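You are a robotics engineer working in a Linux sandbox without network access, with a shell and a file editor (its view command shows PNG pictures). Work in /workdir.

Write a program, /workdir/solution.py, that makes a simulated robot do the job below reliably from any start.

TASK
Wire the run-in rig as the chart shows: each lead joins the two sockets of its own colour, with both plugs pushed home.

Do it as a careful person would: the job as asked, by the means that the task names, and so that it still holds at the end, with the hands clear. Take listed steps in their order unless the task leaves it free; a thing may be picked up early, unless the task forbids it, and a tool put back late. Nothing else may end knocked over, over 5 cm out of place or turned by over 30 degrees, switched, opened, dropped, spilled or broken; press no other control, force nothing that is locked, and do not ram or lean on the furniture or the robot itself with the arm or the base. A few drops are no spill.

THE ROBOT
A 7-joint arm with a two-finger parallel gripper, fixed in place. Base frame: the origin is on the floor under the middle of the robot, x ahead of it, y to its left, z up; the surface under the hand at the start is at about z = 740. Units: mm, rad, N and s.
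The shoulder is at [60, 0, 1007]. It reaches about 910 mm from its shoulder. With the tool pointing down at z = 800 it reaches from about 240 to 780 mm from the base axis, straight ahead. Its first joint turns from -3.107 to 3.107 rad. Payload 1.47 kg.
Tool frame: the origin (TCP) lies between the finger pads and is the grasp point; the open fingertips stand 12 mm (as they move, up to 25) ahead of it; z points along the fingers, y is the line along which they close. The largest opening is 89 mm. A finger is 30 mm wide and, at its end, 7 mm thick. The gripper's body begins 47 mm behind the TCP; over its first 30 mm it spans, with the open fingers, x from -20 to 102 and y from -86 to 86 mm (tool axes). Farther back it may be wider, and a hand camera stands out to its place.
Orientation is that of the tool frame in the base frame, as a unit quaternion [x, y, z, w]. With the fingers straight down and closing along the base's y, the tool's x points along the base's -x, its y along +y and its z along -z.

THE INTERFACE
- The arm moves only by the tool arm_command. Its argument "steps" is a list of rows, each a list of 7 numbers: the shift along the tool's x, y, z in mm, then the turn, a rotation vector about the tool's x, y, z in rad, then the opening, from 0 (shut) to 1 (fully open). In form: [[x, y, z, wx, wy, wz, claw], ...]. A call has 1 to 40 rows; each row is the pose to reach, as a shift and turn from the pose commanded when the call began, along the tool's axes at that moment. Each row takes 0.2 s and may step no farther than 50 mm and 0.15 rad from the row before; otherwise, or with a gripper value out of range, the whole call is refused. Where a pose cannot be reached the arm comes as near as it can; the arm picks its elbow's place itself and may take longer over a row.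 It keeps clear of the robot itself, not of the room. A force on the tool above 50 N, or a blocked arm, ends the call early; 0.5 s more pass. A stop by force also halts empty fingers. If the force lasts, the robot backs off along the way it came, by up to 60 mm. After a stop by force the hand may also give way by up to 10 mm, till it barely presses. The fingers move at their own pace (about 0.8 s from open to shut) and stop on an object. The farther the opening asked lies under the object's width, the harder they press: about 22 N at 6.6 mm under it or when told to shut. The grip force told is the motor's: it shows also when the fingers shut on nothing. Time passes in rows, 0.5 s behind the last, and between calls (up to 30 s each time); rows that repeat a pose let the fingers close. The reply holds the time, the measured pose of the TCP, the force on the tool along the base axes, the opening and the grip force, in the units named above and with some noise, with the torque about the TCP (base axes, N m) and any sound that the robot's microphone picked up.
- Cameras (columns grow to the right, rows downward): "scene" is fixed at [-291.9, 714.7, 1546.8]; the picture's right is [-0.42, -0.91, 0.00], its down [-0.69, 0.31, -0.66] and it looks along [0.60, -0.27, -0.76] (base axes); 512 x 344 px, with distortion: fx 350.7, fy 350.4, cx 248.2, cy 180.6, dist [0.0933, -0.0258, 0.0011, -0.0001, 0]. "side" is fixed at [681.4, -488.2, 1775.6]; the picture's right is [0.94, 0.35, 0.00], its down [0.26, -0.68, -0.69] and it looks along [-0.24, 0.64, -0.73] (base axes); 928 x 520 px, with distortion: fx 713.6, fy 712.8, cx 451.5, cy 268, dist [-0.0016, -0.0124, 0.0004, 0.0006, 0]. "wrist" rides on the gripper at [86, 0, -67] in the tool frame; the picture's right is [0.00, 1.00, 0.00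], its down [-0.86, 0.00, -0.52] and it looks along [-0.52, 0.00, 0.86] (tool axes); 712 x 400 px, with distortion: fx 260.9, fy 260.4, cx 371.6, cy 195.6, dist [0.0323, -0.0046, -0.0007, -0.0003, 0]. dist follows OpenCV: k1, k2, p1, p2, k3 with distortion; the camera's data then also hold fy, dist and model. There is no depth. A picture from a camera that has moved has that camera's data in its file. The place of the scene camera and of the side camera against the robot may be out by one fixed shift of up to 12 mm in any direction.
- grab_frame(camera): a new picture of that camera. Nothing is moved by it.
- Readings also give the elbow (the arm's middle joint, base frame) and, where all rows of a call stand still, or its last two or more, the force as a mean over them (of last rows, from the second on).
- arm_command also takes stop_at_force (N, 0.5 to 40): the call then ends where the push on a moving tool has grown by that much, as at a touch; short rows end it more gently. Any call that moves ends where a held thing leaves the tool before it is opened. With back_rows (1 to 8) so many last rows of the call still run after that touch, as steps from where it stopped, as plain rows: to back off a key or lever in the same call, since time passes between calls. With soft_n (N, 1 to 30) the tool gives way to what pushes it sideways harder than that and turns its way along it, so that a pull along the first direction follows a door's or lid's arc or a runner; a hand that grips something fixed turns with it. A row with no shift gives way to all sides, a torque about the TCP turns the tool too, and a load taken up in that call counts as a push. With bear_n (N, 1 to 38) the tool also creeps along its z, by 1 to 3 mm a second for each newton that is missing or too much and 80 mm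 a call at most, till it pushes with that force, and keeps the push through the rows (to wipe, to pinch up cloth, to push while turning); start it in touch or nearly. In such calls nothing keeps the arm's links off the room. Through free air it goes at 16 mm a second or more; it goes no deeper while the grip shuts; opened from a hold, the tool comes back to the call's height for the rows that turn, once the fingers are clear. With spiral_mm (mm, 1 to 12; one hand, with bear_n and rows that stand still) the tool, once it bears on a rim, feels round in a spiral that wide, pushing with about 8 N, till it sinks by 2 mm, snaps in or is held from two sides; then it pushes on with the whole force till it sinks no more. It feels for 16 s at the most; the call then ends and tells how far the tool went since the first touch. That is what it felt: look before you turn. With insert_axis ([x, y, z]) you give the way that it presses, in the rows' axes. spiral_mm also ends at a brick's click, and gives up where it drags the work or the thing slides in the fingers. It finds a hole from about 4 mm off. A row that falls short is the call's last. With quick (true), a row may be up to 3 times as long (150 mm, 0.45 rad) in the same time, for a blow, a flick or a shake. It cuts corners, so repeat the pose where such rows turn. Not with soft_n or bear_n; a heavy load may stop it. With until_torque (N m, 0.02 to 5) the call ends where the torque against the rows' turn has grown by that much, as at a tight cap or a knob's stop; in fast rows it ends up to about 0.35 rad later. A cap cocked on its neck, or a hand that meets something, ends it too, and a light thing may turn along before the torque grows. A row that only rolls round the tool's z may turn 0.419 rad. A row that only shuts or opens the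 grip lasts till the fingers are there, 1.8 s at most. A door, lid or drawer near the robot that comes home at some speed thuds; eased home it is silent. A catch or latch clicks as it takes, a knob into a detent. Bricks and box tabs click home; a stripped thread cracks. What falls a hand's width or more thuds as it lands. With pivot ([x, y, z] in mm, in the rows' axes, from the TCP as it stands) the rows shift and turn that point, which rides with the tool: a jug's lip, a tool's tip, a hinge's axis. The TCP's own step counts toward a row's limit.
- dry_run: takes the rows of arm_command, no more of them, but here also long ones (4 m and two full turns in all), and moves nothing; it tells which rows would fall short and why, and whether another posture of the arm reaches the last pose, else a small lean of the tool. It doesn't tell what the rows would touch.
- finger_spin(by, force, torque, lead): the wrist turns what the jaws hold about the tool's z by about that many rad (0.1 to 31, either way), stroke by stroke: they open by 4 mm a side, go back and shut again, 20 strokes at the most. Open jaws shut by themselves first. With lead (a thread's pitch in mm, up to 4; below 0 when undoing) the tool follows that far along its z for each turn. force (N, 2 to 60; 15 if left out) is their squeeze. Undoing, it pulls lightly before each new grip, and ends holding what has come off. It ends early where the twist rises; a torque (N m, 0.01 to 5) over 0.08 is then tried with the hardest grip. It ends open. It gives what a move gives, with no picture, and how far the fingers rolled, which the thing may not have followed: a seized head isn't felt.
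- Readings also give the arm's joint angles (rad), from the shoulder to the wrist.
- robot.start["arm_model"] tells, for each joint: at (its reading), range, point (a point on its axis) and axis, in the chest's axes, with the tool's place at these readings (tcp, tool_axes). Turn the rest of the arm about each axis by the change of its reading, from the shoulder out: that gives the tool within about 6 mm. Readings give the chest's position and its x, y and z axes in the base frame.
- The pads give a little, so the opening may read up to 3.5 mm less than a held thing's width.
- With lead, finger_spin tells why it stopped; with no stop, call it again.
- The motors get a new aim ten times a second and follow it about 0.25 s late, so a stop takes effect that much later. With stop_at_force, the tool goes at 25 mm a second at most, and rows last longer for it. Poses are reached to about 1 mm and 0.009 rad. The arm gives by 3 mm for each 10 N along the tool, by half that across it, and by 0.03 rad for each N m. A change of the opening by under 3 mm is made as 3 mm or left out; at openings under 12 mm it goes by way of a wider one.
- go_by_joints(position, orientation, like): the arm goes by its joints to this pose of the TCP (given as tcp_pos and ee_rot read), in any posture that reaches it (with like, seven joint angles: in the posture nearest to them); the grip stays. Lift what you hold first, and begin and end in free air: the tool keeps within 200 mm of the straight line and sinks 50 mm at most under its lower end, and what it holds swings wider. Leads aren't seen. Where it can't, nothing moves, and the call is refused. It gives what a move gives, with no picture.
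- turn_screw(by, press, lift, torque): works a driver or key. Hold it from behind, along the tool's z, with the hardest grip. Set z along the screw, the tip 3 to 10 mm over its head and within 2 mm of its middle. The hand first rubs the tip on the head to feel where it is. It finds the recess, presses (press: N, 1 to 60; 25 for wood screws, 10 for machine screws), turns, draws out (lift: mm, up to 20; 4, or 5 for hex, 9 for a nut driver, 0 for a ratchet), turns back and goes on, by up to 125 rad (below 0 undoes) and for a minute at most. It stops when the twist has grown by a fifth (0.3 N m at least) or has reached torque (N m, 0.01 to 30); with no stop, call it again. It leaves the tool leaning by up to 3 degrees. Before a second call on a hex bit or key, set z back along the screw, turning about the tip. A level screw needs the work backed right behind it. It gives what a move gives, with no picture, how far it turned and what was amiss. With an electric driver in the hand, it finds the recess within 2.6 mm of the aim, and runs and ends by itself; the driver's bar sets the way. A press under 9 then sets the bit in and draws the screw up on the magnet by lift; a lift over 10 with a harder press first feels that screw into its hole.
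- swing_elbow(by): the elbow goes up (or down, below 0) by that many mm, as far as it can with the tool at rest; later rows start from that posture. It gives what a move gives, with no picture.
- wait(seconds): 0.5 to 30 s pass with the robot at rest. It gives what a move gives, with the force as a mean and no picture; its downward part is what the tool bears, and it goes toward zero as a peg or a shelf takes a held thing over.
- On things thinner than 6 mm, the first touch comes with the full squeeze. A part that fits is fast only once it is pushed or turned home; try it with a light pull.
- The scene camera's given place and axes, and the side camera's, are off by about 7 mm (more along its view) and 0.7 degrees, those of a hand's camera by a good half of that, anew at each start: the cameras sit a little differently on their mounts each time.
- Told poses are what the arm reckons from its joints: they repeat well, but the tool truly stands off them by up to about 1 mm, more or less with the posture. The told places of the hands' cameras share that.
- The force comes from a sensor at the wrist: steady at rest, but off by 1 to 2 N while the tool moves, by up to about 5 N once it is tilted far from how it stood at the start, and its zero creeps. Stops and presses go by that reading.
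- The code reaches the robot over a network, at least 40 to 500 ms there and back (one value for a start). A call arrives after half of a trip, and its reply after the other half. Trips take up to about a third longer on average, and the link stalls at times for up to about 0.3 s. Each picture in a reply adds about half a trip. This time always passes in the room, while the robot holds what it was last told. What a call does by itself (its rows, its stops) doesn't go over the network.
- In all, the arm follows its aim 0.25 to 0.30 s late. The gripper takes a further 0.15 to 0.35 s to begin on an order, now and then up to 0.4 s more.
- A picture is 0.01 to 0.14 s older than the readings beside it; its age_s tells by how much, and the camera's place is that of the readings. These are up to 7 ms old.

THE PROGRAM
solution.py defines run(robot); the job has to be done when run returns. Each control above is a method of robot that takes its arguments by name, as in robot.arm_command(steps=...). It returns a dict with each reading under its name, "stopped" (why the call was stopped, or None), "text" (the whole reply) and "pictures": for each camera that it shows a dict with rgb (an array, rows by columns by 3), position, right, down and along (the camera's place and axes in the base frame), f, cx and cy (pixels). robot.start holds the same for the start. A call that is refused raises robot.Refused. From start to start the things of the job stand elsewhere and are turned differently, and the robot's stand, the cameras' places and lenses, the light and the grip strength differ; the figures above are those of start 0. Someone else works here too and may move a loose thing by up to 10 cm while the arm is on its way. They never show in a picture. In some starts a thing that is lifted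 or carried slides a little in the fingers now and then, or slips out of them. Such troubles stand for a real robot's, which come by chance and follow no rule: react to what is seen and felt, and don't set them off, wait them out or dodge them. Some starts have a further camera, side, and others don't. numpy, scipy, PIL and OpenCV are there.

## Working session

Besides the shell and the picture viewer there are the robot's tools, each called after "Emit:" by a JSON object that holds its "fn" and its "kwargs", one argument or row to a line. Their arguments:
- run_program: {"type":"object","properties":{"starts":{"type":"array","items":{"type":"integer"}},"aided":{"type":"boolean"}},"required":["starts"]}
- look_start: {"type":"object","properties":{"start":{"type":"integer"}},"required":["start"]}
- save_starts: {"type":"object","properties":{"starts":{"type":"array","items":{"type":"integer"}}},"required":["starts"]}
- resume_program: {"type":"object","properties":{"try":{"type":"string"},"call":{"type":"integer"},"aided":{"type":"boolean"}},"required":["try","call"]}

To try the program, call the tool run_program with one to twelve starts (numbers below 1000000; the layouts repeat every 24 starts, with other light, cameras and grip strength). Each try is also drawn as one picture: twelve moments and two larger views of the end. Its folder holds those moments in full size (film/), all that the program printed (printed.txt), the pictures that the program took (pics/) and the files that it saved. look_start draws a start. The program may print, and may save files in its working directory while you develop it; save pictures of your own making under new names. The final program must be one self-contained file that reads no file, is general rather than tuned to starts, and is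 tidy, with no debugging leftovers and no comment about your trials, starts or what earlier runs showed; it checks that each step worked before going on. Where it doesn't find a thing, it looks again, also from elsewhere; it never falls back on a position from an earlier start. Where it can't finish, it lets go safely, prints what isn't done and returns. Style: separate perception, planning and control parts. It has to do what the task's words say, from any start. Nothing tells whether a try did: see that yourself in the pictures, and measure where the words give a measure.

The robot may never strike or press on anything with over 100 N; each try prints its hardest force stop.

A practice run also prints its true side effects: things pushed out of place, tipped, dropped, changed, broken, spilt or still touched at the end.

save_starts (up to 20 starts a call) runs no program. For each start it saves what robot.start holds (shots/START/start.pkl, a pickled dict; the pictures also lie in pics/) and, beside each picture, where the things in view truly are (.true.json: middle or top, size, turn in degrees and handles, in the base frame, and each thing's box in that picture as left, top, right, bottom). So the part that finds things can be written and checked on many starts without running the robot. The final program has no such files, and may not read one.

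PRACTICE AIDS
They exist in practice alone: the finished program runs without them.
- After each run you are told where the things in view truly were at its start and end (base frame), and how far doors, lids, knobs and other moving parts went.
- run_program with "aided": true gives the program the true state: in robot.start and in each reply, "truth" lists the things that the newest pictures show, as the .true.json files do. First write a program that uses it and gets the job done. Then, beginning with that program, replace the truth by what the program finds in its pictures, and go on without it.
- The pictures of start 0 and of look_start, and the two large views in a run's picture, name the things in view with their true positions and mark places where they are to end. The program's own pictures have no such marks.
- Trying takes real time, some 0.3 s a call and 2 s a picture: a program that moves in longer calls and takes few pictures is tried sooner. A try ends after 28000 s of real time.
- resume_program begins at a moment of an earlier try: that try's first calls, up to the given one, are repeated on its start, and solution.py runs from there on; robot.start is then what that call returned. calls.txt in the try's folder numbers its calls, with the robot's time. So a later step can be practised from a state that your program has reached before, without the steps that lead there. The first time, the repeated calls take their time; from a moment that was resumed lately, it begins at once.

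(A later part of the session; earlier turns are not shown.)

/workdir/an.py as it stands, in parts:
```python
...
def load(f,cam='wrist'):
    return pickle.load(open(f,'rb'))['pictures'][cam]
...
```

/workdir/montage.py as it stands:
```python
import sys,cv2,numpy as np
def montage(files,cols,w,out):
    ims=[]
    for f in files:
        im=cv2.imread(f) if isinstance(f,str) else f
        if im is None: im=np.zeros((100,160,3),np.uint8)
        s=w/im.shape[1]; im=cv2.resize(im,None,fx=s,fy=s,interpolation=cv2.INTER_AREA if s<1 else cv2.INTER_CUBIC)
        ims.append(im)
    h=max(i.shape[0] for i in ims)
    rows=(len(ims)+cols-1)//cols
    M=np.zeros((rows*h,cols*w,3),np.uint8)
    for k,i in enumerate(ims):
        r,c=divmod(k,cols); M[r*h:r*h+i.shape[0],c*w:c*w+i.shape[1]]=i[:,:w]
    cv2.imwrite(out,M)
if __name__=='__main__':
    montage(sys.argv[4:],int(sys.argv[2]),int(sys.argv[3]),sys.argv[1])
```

View /workdir/start0/pics/000_side.png

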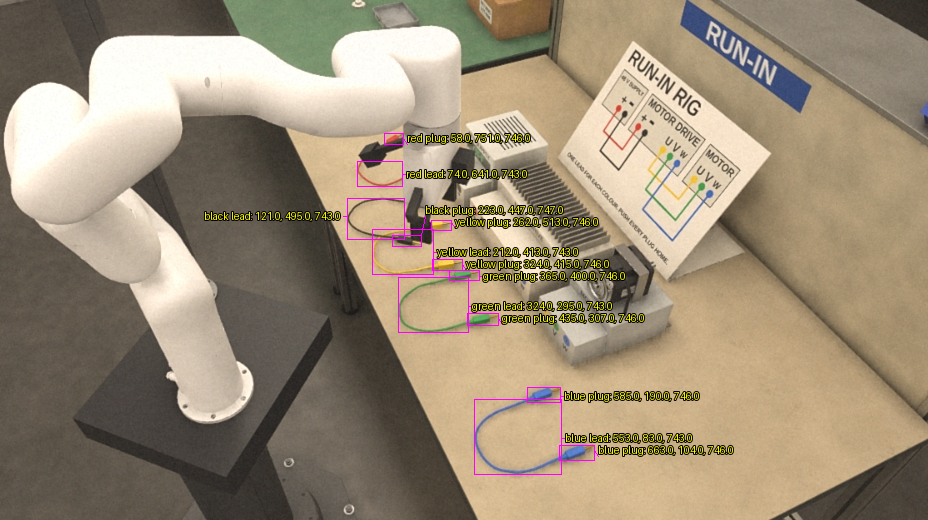

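```bash
cd /workdir && ls runs/ runs/007_start0 | head -40 && sed -n 1,140p runs/007_start0/printed.txt | cut -c1-220
```

```text
runs/:
002_start0
003_start0
004_start0
004_start4
004_start7
005_start0
006_start0
007_start0

runs/007_start0:
calls.txt
film
film.png
pics
printed.txt
solution.py
   2.5    picture 1 call 2
   2.5 calibrate [-0.   3.4 -6.3] [-0.3 -0.5 -0.3] [431.7 455.9 739.3] [10] 0.02
   5.2    picture 2 call 4
   5.2 calibrate [ 1.1  3.7 -7.3] [-0.2 -0.4 -0.3] [429.9 456.7 740. ] [10, 3] 0.03
   7.4    picture 3 call 6
   7.4 calibrate [  3.2  -0.3 -10.8] [ 0.1 -0.5 -0. ] [424.3 452.7 740.2] [10, 3, 6] 0.03
  10.0    picture 4 call 8
  10.0 calibrate [  2.5  -1.2 -10.4] [ 0.1 -0.5 -0.1] [424.  452.3 739.3] [10, 3, 6, 10] 0.06
  13.2    picture 5 call 10
  13.2 calibrate [  3.   -0.5 -10.4] [ 0.1 -0.6 -0.1] [424.2 452.5 739.9] [10, 3, 6, 10, 5] 0.09
  13.2    loose *red [-48.3 471.3   6.5] h23 0.82 | *red [ -5.  363.5   6.5] h23 0.67 | *bla [-147.3  139.3    6.5] h-42 0.78 | *bla [-74.1 229.4   6.5] h-36 0.65 | *yel [-72.9 158.3   6.5] h-12 0.89 | *yel [-99.1  45.2 
  13.2    loose *red [-48.4 471.7   6.6] h23 0.79 | *red [ -4.9 363.8   6.5] h23 0.73 | *yel [-72.3 158.7   6.6] h-13 0.98 | *yel [-98.3  45.8   6.9] h-13 0.98 ; kept 6
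  13.2    loose *bla [-147.   139.4    6.6] h-40 0.98 | *bla [-74.6 229.2   7. ] h-38 0.97 | *yel [-98.6  45.3   6.7] h-14 0.98 | *yel [-72.7 158.2   6.7] h-12 0.98 | *gre [-80.4   5.4   6.6] h-8 0.96 | *gre [ -95.6 -109
  13.2    loose *yel [-72.9 158.1   7. ] h-12 0.98 | *yel [-98.6  45.2   6.8] h-12 0.98 | *gre [-80.4   5.5   6.6] h-7 0.98 | *gre [ -96.  -109.3    6.5] h-8 0.97 ; kept 6
  13.2    loose *gre [ -96.1 -109.6    6.6] h-7 0.98 | *blu [ -73.4 -299.2    6.6] h-3 0.80 | *blu [ -78.4 -415.     6.6] h-4 0.79 ; kept 7
  13.2 MOVE ('green', '[ -96.1 -109.6    6.6] h-7', '0.98', 8)
  13.2    pick ('body', 'set 8', 26.0, 1.5, 'lean 0', 'direct', '0.0 0.3', '[ 0.4  0.4  0.2  2.2 -0.2  0.6 -3. ]')
  37.3    picture 6 call 12
  37.3    loose *gre [ -96.  -109.5    6.7] h-8 0.98 | *gre [-80.9   5.4   6.8] h-8 0.98 ; kept 8
  37.3    pick ('body', 'set 8', 26.0, 1.5, 'lean 0', 'direct', '0.0 0.3', '[ 0.5  0.4  0.2  2.2 -0.2  0.6 -3. ]')
  44.1    grasp [-8.2  0.  20.3] 13.2
  54.2    picture 7 call 18
  54.2    held [0.3 0.6 0.2] [ 0.2  0.8 -0.4] 0.95
  54.2    hole [-0.  -0.2 -0.2]
  58.4    depth [ 5.4  0.  -0.5] F [-4.2  0.4  1.3]
  60.8    SOUND snap
  60.8    depth [17.5 -0.3 -0.5] F [-22.4   1.3   8.6]
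  64.7    picture 8 call 25
  64.7    gap 8 1.9
  64.7    loose *blu [ -73.4 -298.2    7.3] h-4 0.99 | *blu [ -78.4 -413.3    7.1] h-5 0.97 ; kept 7
  64.7 MOVE ('black', '[-147.   139.4    6.6] h-40', '0.98', 3)
  64.7    pick ('body', 'set 8', 26.0, 1.5, 'lean 0', 'direct', '0.0 0.0', '[ 1.2  0.4 -0.   2.2 -0.   0.6 -2. ]')
  70.6    picture 9 call 27
  70.6    loose *bla [-75.7 229.3   7.1] h-39 0.94 | *bla [-148.1  140.     7.1] h-40 0.87 ; kept 7
  70.6    pick ('body', 'set 8', 26.0, 1.5, 'lean 0', 'direct', '0.0 0.0', '[ 1.2  0.4 -0.   2.2 -0.   0.6 -2. ]')
  78.0    grasp [-7.  -0.  20.6] 13.2
  88.3    picture 10 call 33
  88.3    held [1.5 0.2 0.3] [-0.1 -0.6 -1.1] 0.83
  88.3    hole [ 0.  -0.2 -0.4]
  92.2    STOP call 35 stopped in row 7: the force on the tool changed by as much as was asked; the commanded pos [0.0, -0.9, 0.3] 13.2
  92.2    depth [ 0.1 -0.6  0. ] F [-0.6 -0.6  0.3]
  92.2    depth [ 0.1 -0.6  0. ] F [-0.6 -0.6  0.3]
  94.5    picture 11 call 38
  94.5    held [ 1.6  0.1 -1. ] [ 0.3 -5.9  0.2] 0.78
  94.5    hole [ 0.  -0.1 -0.3]
  98.8    depth [ 1.   1.  -1.5] F [-9.4 -1.3  2.5]
  98.8    depth [ 1.   1.  -1.5] F [-9.4 -1.3  2.5]
 101.2    picture 12 call 43
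 101.2    held [-2.6  0.2  2.5] [0.2 8.6 0.4] 0.95
 101.2    hole [ 0.  -0.1 -0.7]
 105.2    STOP call 45 stopped in row 7: the force on the tool changed by as much as was asked; the commanded pos [-0.2, -0.7, -0.8] 12.8
 105.2    depth [-2.4  1.7 -1. ] F [-0.6 -0.4 -0.8]
 105.2    depth [-2.4  1.7 -1. ] F [-0.6 -0.4 -0.8]
 107.5    picture 13 call 48
 107.5    held [-0.8 -0.1  0.4] [-0.1 -0.9 -0.7] 0.83
 107.5    hole [ 0.   0.  -0.4]
 111.7    depth [ 5.1 -0.9 -0. ] F [-3.7 -0.   0.6]
 114.1    SOUND snap
 114.1    depth [17.7 -0.7 -0.9] F [-21.2  -3.8   5.9]
 118.1    picture 14 call 55
 118.1    gap 3 2.7
 126.4    depth [15.7  0.3 -1.2] F [-25.   -6.9   9.1]
 130.3    picture 15 call 63
 130.3    gap 3 2.2
 138.4    depth [16.1  0.3 -0.7] F [-22.7  -6.4   8.5]
 142.5    picture 16 call 71
 142.5    gap 3 2.6
 142.5    loose *bla [-67.  230.5   7.3] h18 0.93 | *yel [-73.1 157.9   7.3] h-11 0.97 | *gre [-76.8   4.    7. ] h44 0.98 ; kept 5
 142.5 MOVE ('green', '[-76.8   4.    7. ] h44', '0.98', 5)
 142.5    pick ('body', 'set 8', 26.0, 1.5, 'lean 0', 'direct', '0.0 0.6', '[ 0.9  0.4 -0.   2.1 -0.   0.6  2.5]')
 155.1    by joints [1.264, 0.087, -0.361, 2.023, 0.033, 1.038, 2.471]
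 156.5    picture 17 call 75
 156.5    loose *gre [-76.6   3.9   6.6] h44 0.98 ; kept 7
 156.5    pick ('body', 'set 8', 26.0, 1.5, 'lean 0', 'direct', '0.0 0.1', '[ 0.9  0.4 -0.   2.1 -0.   0.6  2.5]')
 163.1    grasp [-8.1 -0.  20.2] 13.2
 171.3    picture 18 call 81
 171.3    held [ 0.2  0.6 -1.1] [-0.  -0.7  0.4] 0.90
 171.3    hole [-0.  -0.1 -0.6]
 175.5    depth [ 5.1  0.  -0.6] F [-2.1 -0.8 -2.1]
 177.9    SOUND snap
 177.9    depth [18.4 -0.1 -1.2] F [-20.   -0.4   5.9]
 181.6    picture 19 call 88
 181.6    gap 5 1.8
 181.6    loose  ; kept 7
 181.6 MOVE ('yellow', '[-73.1 157.9   7.3] h-11', '0.97', 4)
 181.6    pick ('body', 'set 8', 26.0, 1.5, 'lean 0', 'direct', '0.0 0.5', '[ 1.2  0.5 -0.   1.9 -0.   0.7 -2.5]')
 194.3    by joints [0.984, 0.234, 0.255, 1.838, -0.066, 1.079, -2.468]
 195.8    picture 20 call 92
 195.8    loose *yel [-98.7  45.4   6.8] h-13 0.98 | *yel [-72.9 158.2   6.8] h-13 0.96 ; kept 5
 195.8    pick ('body', 'set 8', 26.0, 1.5, 'lean 0', 'direct', '0.0 0.0', '[ 1.2  0.5 -0.   1.9 -0.   0.7 -2.5]')
 203.4    grasp [-7.7  0.  20. ] 13.2
 216.3    picture 21 call 98
 216.3    held [ 1.   0.8 -0.4] [-0.4 -0.9 -0. ] 0.84
 216.3    hole [ 0.  -0.  -0.1]
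 220.5    depth [ 5.2  0.  -0.3] F [-2.2 -0.4 -2.4]
 222.9    SOUND snap
 222.9    depth [18.1  0.1 -1.1] F [-19.4  -1.1   5.2]
 226.8    picture 22 call 105
 226.8    gap 4 2.7
 235.1    depth [16.1 -0.1 -1.4] F [-23.9  -4.    8.9]
 239.0    picture 23 call 113
 239.0    gap 4 2.6
 247.4    depth [15.8  0.1 -1. ] F [-23.7  -4.2   9.3]
 251.4    picture 24 call 121
 251.4    gap 4 2.5
 251.4    loose  ; kept 6
 251.4 MOVE ('black', '[-67.  230.5   7.3] h18', '0.93', 1)
 251.4    pick ('body', 'set 8', 26.0, 1.5, 'lean 0', 'direct', '0.0 0.0', '[ 1.3  0.6 -0.   1.8 -0.   0.7 -2.9]')
 258.3    picture 25 call 123
 258.3    loose *bla [-67.4 228.5   7. ] h32 0.93 ; kept 5
 258.3    pick ('body', 'set 8', 26.0, 1.5, 'lean 0', 'direct', '0.0 0.1', '[ 1.   0.7  0.3  1.8 -0.3  0.8 -3. ]')
 267.1    grasp [-7.8 -0.  21. ] 12.8
 274.8    picture 26 call 129
 274.8    held [-0.3  0.4  0.8] [ 0.3 -4.7  0.4] 0.73
 274.8    hole [-0.  -0.3 -0.7]
 279.0    STOP call 131 stopped in row 7: the force on the tool changed by as much as was asked; the commanded pos [-0.2, -1.1, 0.0] 12.8
 279.0    depth [-1.6  1.2 -0.3] F [-0.9 -0.6  0. ]
 279.0    depth [-1.6  1.2 -0.3] F [-0.9 -0.6  0. ]
 281.3    picture 27 call 134
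 281.3    held [-3.   0.5  3.1] [0.2 5.9 0.1] 0.71
 281.3    hole [-0.  -0.1 -0.7]
 285.4    STOP call 136 stopped in row 6: the force on the tool changed by as much as was asked; the commanded pos [0.0, -1.0, 0.1] 12.8
 285.4    depth [-2.2 -0.2  0.4] F [-0.7 -0.7  0.1]
 285.4    depth [-2.2 -0.2  0.4] F [-0.7 -0.7  0.1]
 287.8    picture 28 call 139
 287.8    held [-1.4 -0.2  0.6] [ 0.3 -2.7 -0.2] 0.85
 287.8    hole [ 0.  -0.1 -0.6]
 292.1    STOP call 141 stopped in row 7: the force on the tool changed by as much as was asked; the commanded pos [-0.5, -1.7, 0.0] 12.8
 292.1    depth [-1.5  1.1 -0.7] F [-1.6 -0.8  0. ]
 292.1    depth [-1.5  1.1 -0.7] F [-1.6 -0.8  0. ]
 294.4    picture 29 call 144
 294.4    held [-0.8  0.3  0.8] [ 0.4 -5.9  0.7] 0.69
 294.4    hole [-0.   0.  -0.3]
 299.1    STOP call 146 stopped in row 8: the force on the tool changed by as much as was asked; the commanded pos [0.0, -1.1, -0.1] 12.8
 299.1    depth [-0.4 -0.1 -1.3] F [-0.8 -0.8 -0.1]
 299.1    depth [-0.4 -0.1 -1.3] F [-0.8 -0.8 -0.1]
 301.4    picture 30 call 149
 301.4    held [-2.6 -0.1  2.1] [ 0.1  7.8 -0.8] 0.92
 301.4    hole [-0.  -0.  -0.8]
 305.7    STOP call 151 stopped in row 7: the force on the tool changed by as much as was asked; the commanded pos [0.4, -0.9, 0.9] 12.8
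```

```bash
cd /workdir && sed -n 14,40p runs/007_start0/calls.txt | cut -c1-260; nproc; free -g
```

```text
14 42.1 s arm_command
15 44.1 s arm_command
16 48.0 s arm_command
17 54.2 s arm_command
18 54.3 s grab_frame
19 56.2 s arm_command
20 58.4 s arm_command
21 60.8 s arm_command
22 61.8 s arm_command
23 63.5 s arm_command
24 64.7 s arm_command
25 64.8 s grab_frame
26 70.6 s arm_command
27 70.7 s grab_frame
28 73.5 s arm_command
29 76.3 s arm_command
30 78.0 s arm_command
31 81.9 s arm_command
32 88.3 s arm_command
33 88.4 s grab_frame
34 90.2 s arm_command
35 92.2 s arm_command
36 93.2 s arm_command
37 94.5 s arm_command
38 94.6 s grab_frame
39 96.6 s arm_command
40 98.8 s arm_command
2
               total        used        free      shared  buff/cache   available
Mem:               3           0           3           0           0           3
Swap:              0           0           0
```

```bash
cd /workdir && ls runs/005_start0 runs/006_start0 runs/004_start0 runs/003_start0| head -80; grep -il snap -r runs/*/printed.txt; grep -i -m5 "snap\|sound" runs/005_start0/printed.txt runs/006_start0/printed.txt | cut -c1-600
```

```text
runs/003_start0:
calls.txt
film
film.png
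pics
printed.txt
solution.py

runs/004_start0:
calls.txt
film
film.png
pics
printed.txt
solution.py
v00.pkl
v01.pkl
v02.pkl
v03.pkl
v04.pkl
v05.pkl
v06.pkl
v07.pkl
v08.pkl
v09.pkl
v10.pkl
v11.pkl
v12.pkl
v13.pkl

runs/005_start0:
calls.txt
film
film.png
g0.pkl
g1.pkl
g2.pkl
g3.pkl
g4.pkl
g5.pkl
g6.pkl
g7.pkl
g8.pkl
pics
printed.txt
solution.py

runs/006_start0:
calls.txt
film
film.png
pics
printed.txt
s0.pkl
s1.pkl
s2.pkl
solution.py
runs/007_start0/printed.txt
```

```bash
cd /workdir && cat t_plan.py t_lay.py; grep -n "SOUND" runs/007_start0/solution.py
```

```text
import pickle,time
exec(open('solution.py').read())
class W: pass
for s in (0,4,7):
    st=pickle.load(open(f'shots/{s}/start.pkl','rb')); K=Kinematics(st)
    H,M=pickle.load(open(f'tmp/cal{s}.pkl','rb')); B=Bench(); B.rig=Rig(H); B.mount=M; _W[0]=W; W.bench=B; P=Planner(K,B)
    q=np.array(st['joint angles']); print(K.forward(q).p, st['tcp_pos'])
    for i in (0,1,2,9):
        d=pickle.load(open(f'runs/004_start{s}/v{i:02d}.pkl','rb')); m=d['move']
        v=B.view_of(d['pic'],Pose(m['tcp_pos'],Rotation.from_quat(m['ee_rot']).as_matrix()),m['opening'])
        if B.colour is None: B.colour=bench_colour_in(v,B.rig); v.segment(B.colour)
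        B.update(v)
    for stn in CALIBRATION_STATIONS+SEARCH_STATIONS:
        t=time.time(); p=P.station(*stn); print(stn,[np.round(x[[2,6]],2) for x in K.postures(p)],P.clears_rig(p,88.8),round(time.time()-t,2))
    hand=np.array(st['tcp_pos'])
    while True:
        t=time.time(); mv=P.next_move(hand); t1=time.time()
        if mv is None: break
        pk=P.plan_pick(*mv,q); print('      %.1f %.1f'%(t1-t,time.time()-t1))
        B.forget(mv[0]); B.seated.add(mv[1]); hand=B.rig.holes[mv[1]]
        if pk: q=pk.posture
from t_see import *
from montage import montage
ims=[]
BGR=dict(red=(0,0,220),black=(0,0,0),yellow=(0,190,230),green=(0,160,0),blue=(220,80,0))
L={}
for s in range(12):
    d=pickle.load(open(f'shots/{s}/start.pkl','rb')); v=mk(d['pictures']['wrist'],d); v.segment(bench_colour_in(v)); rig=find_rig(v)
    rig,m,c,e=calibrate([v],rig,np.zeros(6),14)
    T={}
    for f in glob.glob(f'shots/{s}/pics/*.true.json'):
        for t in json.load(open(f))['things']: T[(t['name'],tuple(t['centre']))]=t
    im=np.full((420,1250,3),235,np.uint8)
    def px(X): 
        l=rig.frame.to_local(X); return (int(650-l[1]),int(110-l[0]))
    for b in RIG_BOXES[:2]: cv2.rectangle(im,(650-b[1][0],110-b[0][0]),(650-b[1][1],110-b[0][1]),(150,150,150),1)
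    for (c,o) in SOCKETS: cv2.circle(im,(650-o,110),8,BGR[c],-1)
    P=[]
    for t in T.values():
        c=t['name'].split()[0]
        if 'plug' in t['name']:
            h=np.radians(t['yaw']+90); X=np.array(t['centre']); P.append((c,X,h))
            cv2.line(im,px(X-18*level(h)),px(X+12*level(h)),BGR[c],11); cv2.line(im,px(X-30*level(h)),px(X+30*level(h)),BGR[c],3)
        elif 'lead' in t['name']:
            cv2.polylines(im,[np.array([px(np.array(q)) for q in t['corners']])],False,BGR[c],2)
    for r in (722,):
        cv2.circle(im,px(np.array([60,0,740.])),r,(255,0,255))
    cv2.circle(im,px(np.array([60,0,740.])),300,(255,0,255))
    cv2.putText(im,f'{s} {len(P)} h={np.degrees(rig.heading):.0f} sh={rig.frame.to_local([60,0,740])[:2].round()}',(10,40),0,1.1,(0,0,0),2)
    ims.append(im); L[s]=(rig.holes,P)
pickle.dump(L,open('tmp/lay.pkl','wb'))
montage(ims,2,800,'tmp/m.png')
1364:                if 'sound' in k or 'heard' in k: say('   SOUND', r[k])
```

```bash
cd /workdir && grep -n -B8 -A12 spiral runs/006_start0/solution.py runs/005_start0/solution.py | cut -c1-200 | head -90; grep -n -i -A6 "spiral\|felt" runs/006_start0/printed.txt runs/005_start0/printed.txt | cut -c1-700 | head -40; python3 -c "
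import pickle
d=pickle.load(open('runs/006_start0/s0.pkl','rb')); print(d.keys()); print({k:(v if k!='pictures' else 0) for k,v in d['move'].items()})"
```

```text
runs/006_start0/solution.py-47-        print('offset',dl,dz)
runs/006_start0/solution.py-48-        Q=P+l*dl+up*dz
runs/006_start0/solution.py-49-        go(Q-f*5,R,0); 
runs/006_start0/solution.py-50-        go(Q+f*7,R,0,step=1,stop_at_force=5)
runs/006_start0/solution.py-51-        print('   ->',((a.p-P)@f).round(1),((a.p-P)@l).round(1),(a.p-P)[2].round(1))
runs/006_start0/solution.py-52-        go(Q-f*8,R,0)
runs/006_start0/solution.py-53-    Q=P+l*3+up*1.5
runs/006_start0/solution.py-54-    go(Q-f*2,R,0)
runs/006_start0/solution.py:55:    r=a.take(robot.arm_command(steps=[[0,0,0,0,0,0,0]]*10,bear_n=20,spiral_mm=5,insert_axis=[-1,0,0])); print(r['text'])
runs/006_start0/solution.py-56-    print('   ->',((a.p-P)@f).round(1),((a.p-P)@l).round(1),(a.p-P)[2].round(1))
runs/006_start0/solution.py-57-    print(a.snap('s0')['truth'])
runs/006_start0/solution.py-58-    for k in range(7):
runs/006_start0/solution.py-59-        r=a.take(robot.arm_command(steps=[[-1.5,0,0,0,0,0,0]]*2)); print('push',((a.p-P)@f).round(1),(R.T@r['contact_force']).round(1))
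runs/006_start0/solution.py-60-        if np.linalg.norm(r['contact_force'])>36: break
runs/006_start0/solution.py-61-    print([t for t in a.snap('s1')['truth'] if t['name']=='green plug'])
runs/006_start0/solution.py-62-    for k in range(20):
runs/006_start0/solution.py-63-        r=a.take(robot.arm_command(steps=[[1.5,0,0,0,0,0,0]]*2)); print('pull',((a.p-P)@f).round(1),(R.T@r['contact_force']).round(1))
runs/006_start0/solution.py-64-    print([t for t in a.snap('s2')['truth'] if t['name']=='green plug'])
runs/006_start0/solution.py-65-    print(time.time()-t0)
dict_keys(['stopped', 'text', 'taken', 'truth', 'pictures'])Traceback (most recent call last):
  File "<string>", line 3, in <module>
    d=pickle.load(open('runs/006_start0/s0.pkl','rb')); print(d.keys()); print({k:(v if k!='pictures' else 0) for k,v in d['move'].items()})
                                                                                                                         ~^^^^^^^^
KeyError: 'move'
```

```bash
cd /workdir && cut -c1-900 runs/006_start0/printed.txt | tail -50; python3 -c "
import pickle
d=pickle.load(open('runs/005_start0/g0.pkl','rb')); print(d.keys())
for k,v in d.items():
    if isinstance(v,dict): print(k, list(v.keys()))"
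```

```text
   -> 0.1 -3.6 0.5
  t 38.5 err [-0.2 -0.5 -1. ] [-0.06 -0.15 -0.13] F [ 0.1 -0.1  0.4] None
  t 39.3 err [-0.4 -0.4  0.2] [-0.11 -0.04 -0.13] F [-0.   0.1  0.2] None
t: 45.4
tcp_pos: [440.5, 401.8, 807.9]
ee_rot: [-0.387, 0.922, -0.004, -0.024]
contact_force: [-1.6, -0.7, -1.4]
mean force: [-6.07, -5.4, 0.58]
moment: [0.11, -0.09, 0.02]
opening: 12.8
grasp_force: 22.4
joint angles: [0.59, 0.518, 0.246, 1.826, -0.143, 0.864, -3.033]
elbow: [210.0, 116.0, 1236.0]
joints allow a turn about the tool's z of: [6.283, -0.524]
the tool went since the first touch: [12.0, 7.4, 0.0]
chest position: [-0.0, -0.1, 1007.0]
chest axes: [[1.0, 0.0, 0.0], [0.0, 1.0, 0.0], [0.0, 0.0, 1.0]]
stopped in row 10: it sank and bears again, or is held from two sides; the commanded pose is now the measured one
   -> 13.9 -0.6 0.8
[{'name': 'red lead', 'centre': [74.0, 641.0, 743.0], 'corners': [[154.0, 680.0, 746.0], [47.0, 725.0, 746.0], [24.0, 626.0, 742.0], [98.0, 593.0, 742.0]], 'top_z': 746.0}, {'name': 'red plug', 'centre': [58.0, 751.0, 746.0], 'size': [13.0, 13.0, 60.0], 'yaw': -23.0, 'tilt': 90, 'foot_top_z': [740.0, 753.0]}, {'name': 'red plug', 'centre': [165.0, 706.0, 746.0], 'size': [13.0, 13.0, 60.0], 'yaw': -23.0, 'tilt': 90, 'foot_top_z': [740.0, 753.0]}, {'name': 'black lead', 'centre': [121.0, 495.0, 743.0], 'corners': [[183.0, 559.0, 746.0], [86.0, 530.0, 742.0], [89.0, 455.0, 742.0], [195.0, 444.0, 748.0]], 'top_z': 748.0}, {'name': 'black plug', 'centre': [211.0, 562.0, 746.0], 'size': [13.0, 13.0, 60.0], 'yaw': -84.0, 'tilt': 90, 'foot_top_z': [740.0, 753.0]}, {'name': 'black plug', 'centre': [223.0, 447.0, 747.0], 'size': [13.0, 13.0, 60.0], 'yaw': -85.0, 'tilt': 88, 'foot_top_z': [739.0, 7
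push 14.0 [ 7.3  0.4 -1.8]
push 14.0 [ 9.6  0.  -2.9]
push 14.1 [12.1 -0.5 -4.2]
push 14.2 [16.4 -0.4 -6.4]
push 14.8 [18.   0.1 -7.1]
push 19.4 [ 9.8  0.1 -2.6]
push 19.5 [13.9 -0.1 -5.2]
[{'name': 'green plug', 'centre': [363.0, 401.0, 746.0], 'size': [13.0, 13.0, 60.0], 'yaw': -59.0, 'tilt': 90, 'foot_top_z': [740.0, 753.0]}, {'name': 'green plug', 'centre': [449.0, 411.0, 787.0], 'size': [13.0, 13.0, 60.0], 'yaw': -45.0, 'tilt': 89, 'foot_top_z': [779.0, 794.0]}]
pull 19.4 [11.  -0.6 -3.8]
pull 19.4 [ 6.8  0.3 -1.8]
pull 19.3 [ 2.9 -0.2  1.3]
pull 19.3 [-2.3  0.6  3.9]
pull 19.2 [-5.5  0.1  5.2]
pull 18.1 [-6.8  0.6  5.3]
pull 16.8 [-6.7  0.6  5.6]
pull 13.0 [-1.1  0.5  2.9]
pull 11.6 [-2.   0.4  3.4]
pull 9.3 [-0.9  0.1  2.5]
pull 8.7 [-2.   0.6  3.2]
pull 5.9 [2.4 0.1 1.9]
pull 5.4 [ 0.9 -0.1  3.1]
pull 4.6 [-1.4  0.4  3.6]
pull 2.0 [ 0.2 -0.2  0.3]
pull 1.1 [ 0.4 -0.4  0.2]
pull -0.6 [ 0.2 -0.2  0.3]
pull -2.3 [ 0.1 -0.4  0.1]
pull -3.8 [ 0.4 -0.1  0.4]
pull -5.4 [ 0.1 -0.1  0.4]
[{'name': 'green plug', 'centre': [364.0, 401.0, 746.0], 'size': [13.0, 13.0, 60.0], 'yaw': -57.0, 'tilt': 90, 'foot_top_z': [740.0, 753.0]}, {'name': 'green plug', 'centre': [432.0, 393.0, 788.0], 'size': [13.0, 13.0, 60.0], 'yaw': -44.0, 'tilt': 89, 'foot_top_z': [781.0, 795.0]}]
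134.53436827659607
dict_keys(['stopped', 'text', 'taken', 'truth', 'pictures'])
pictures ['wrist']
```

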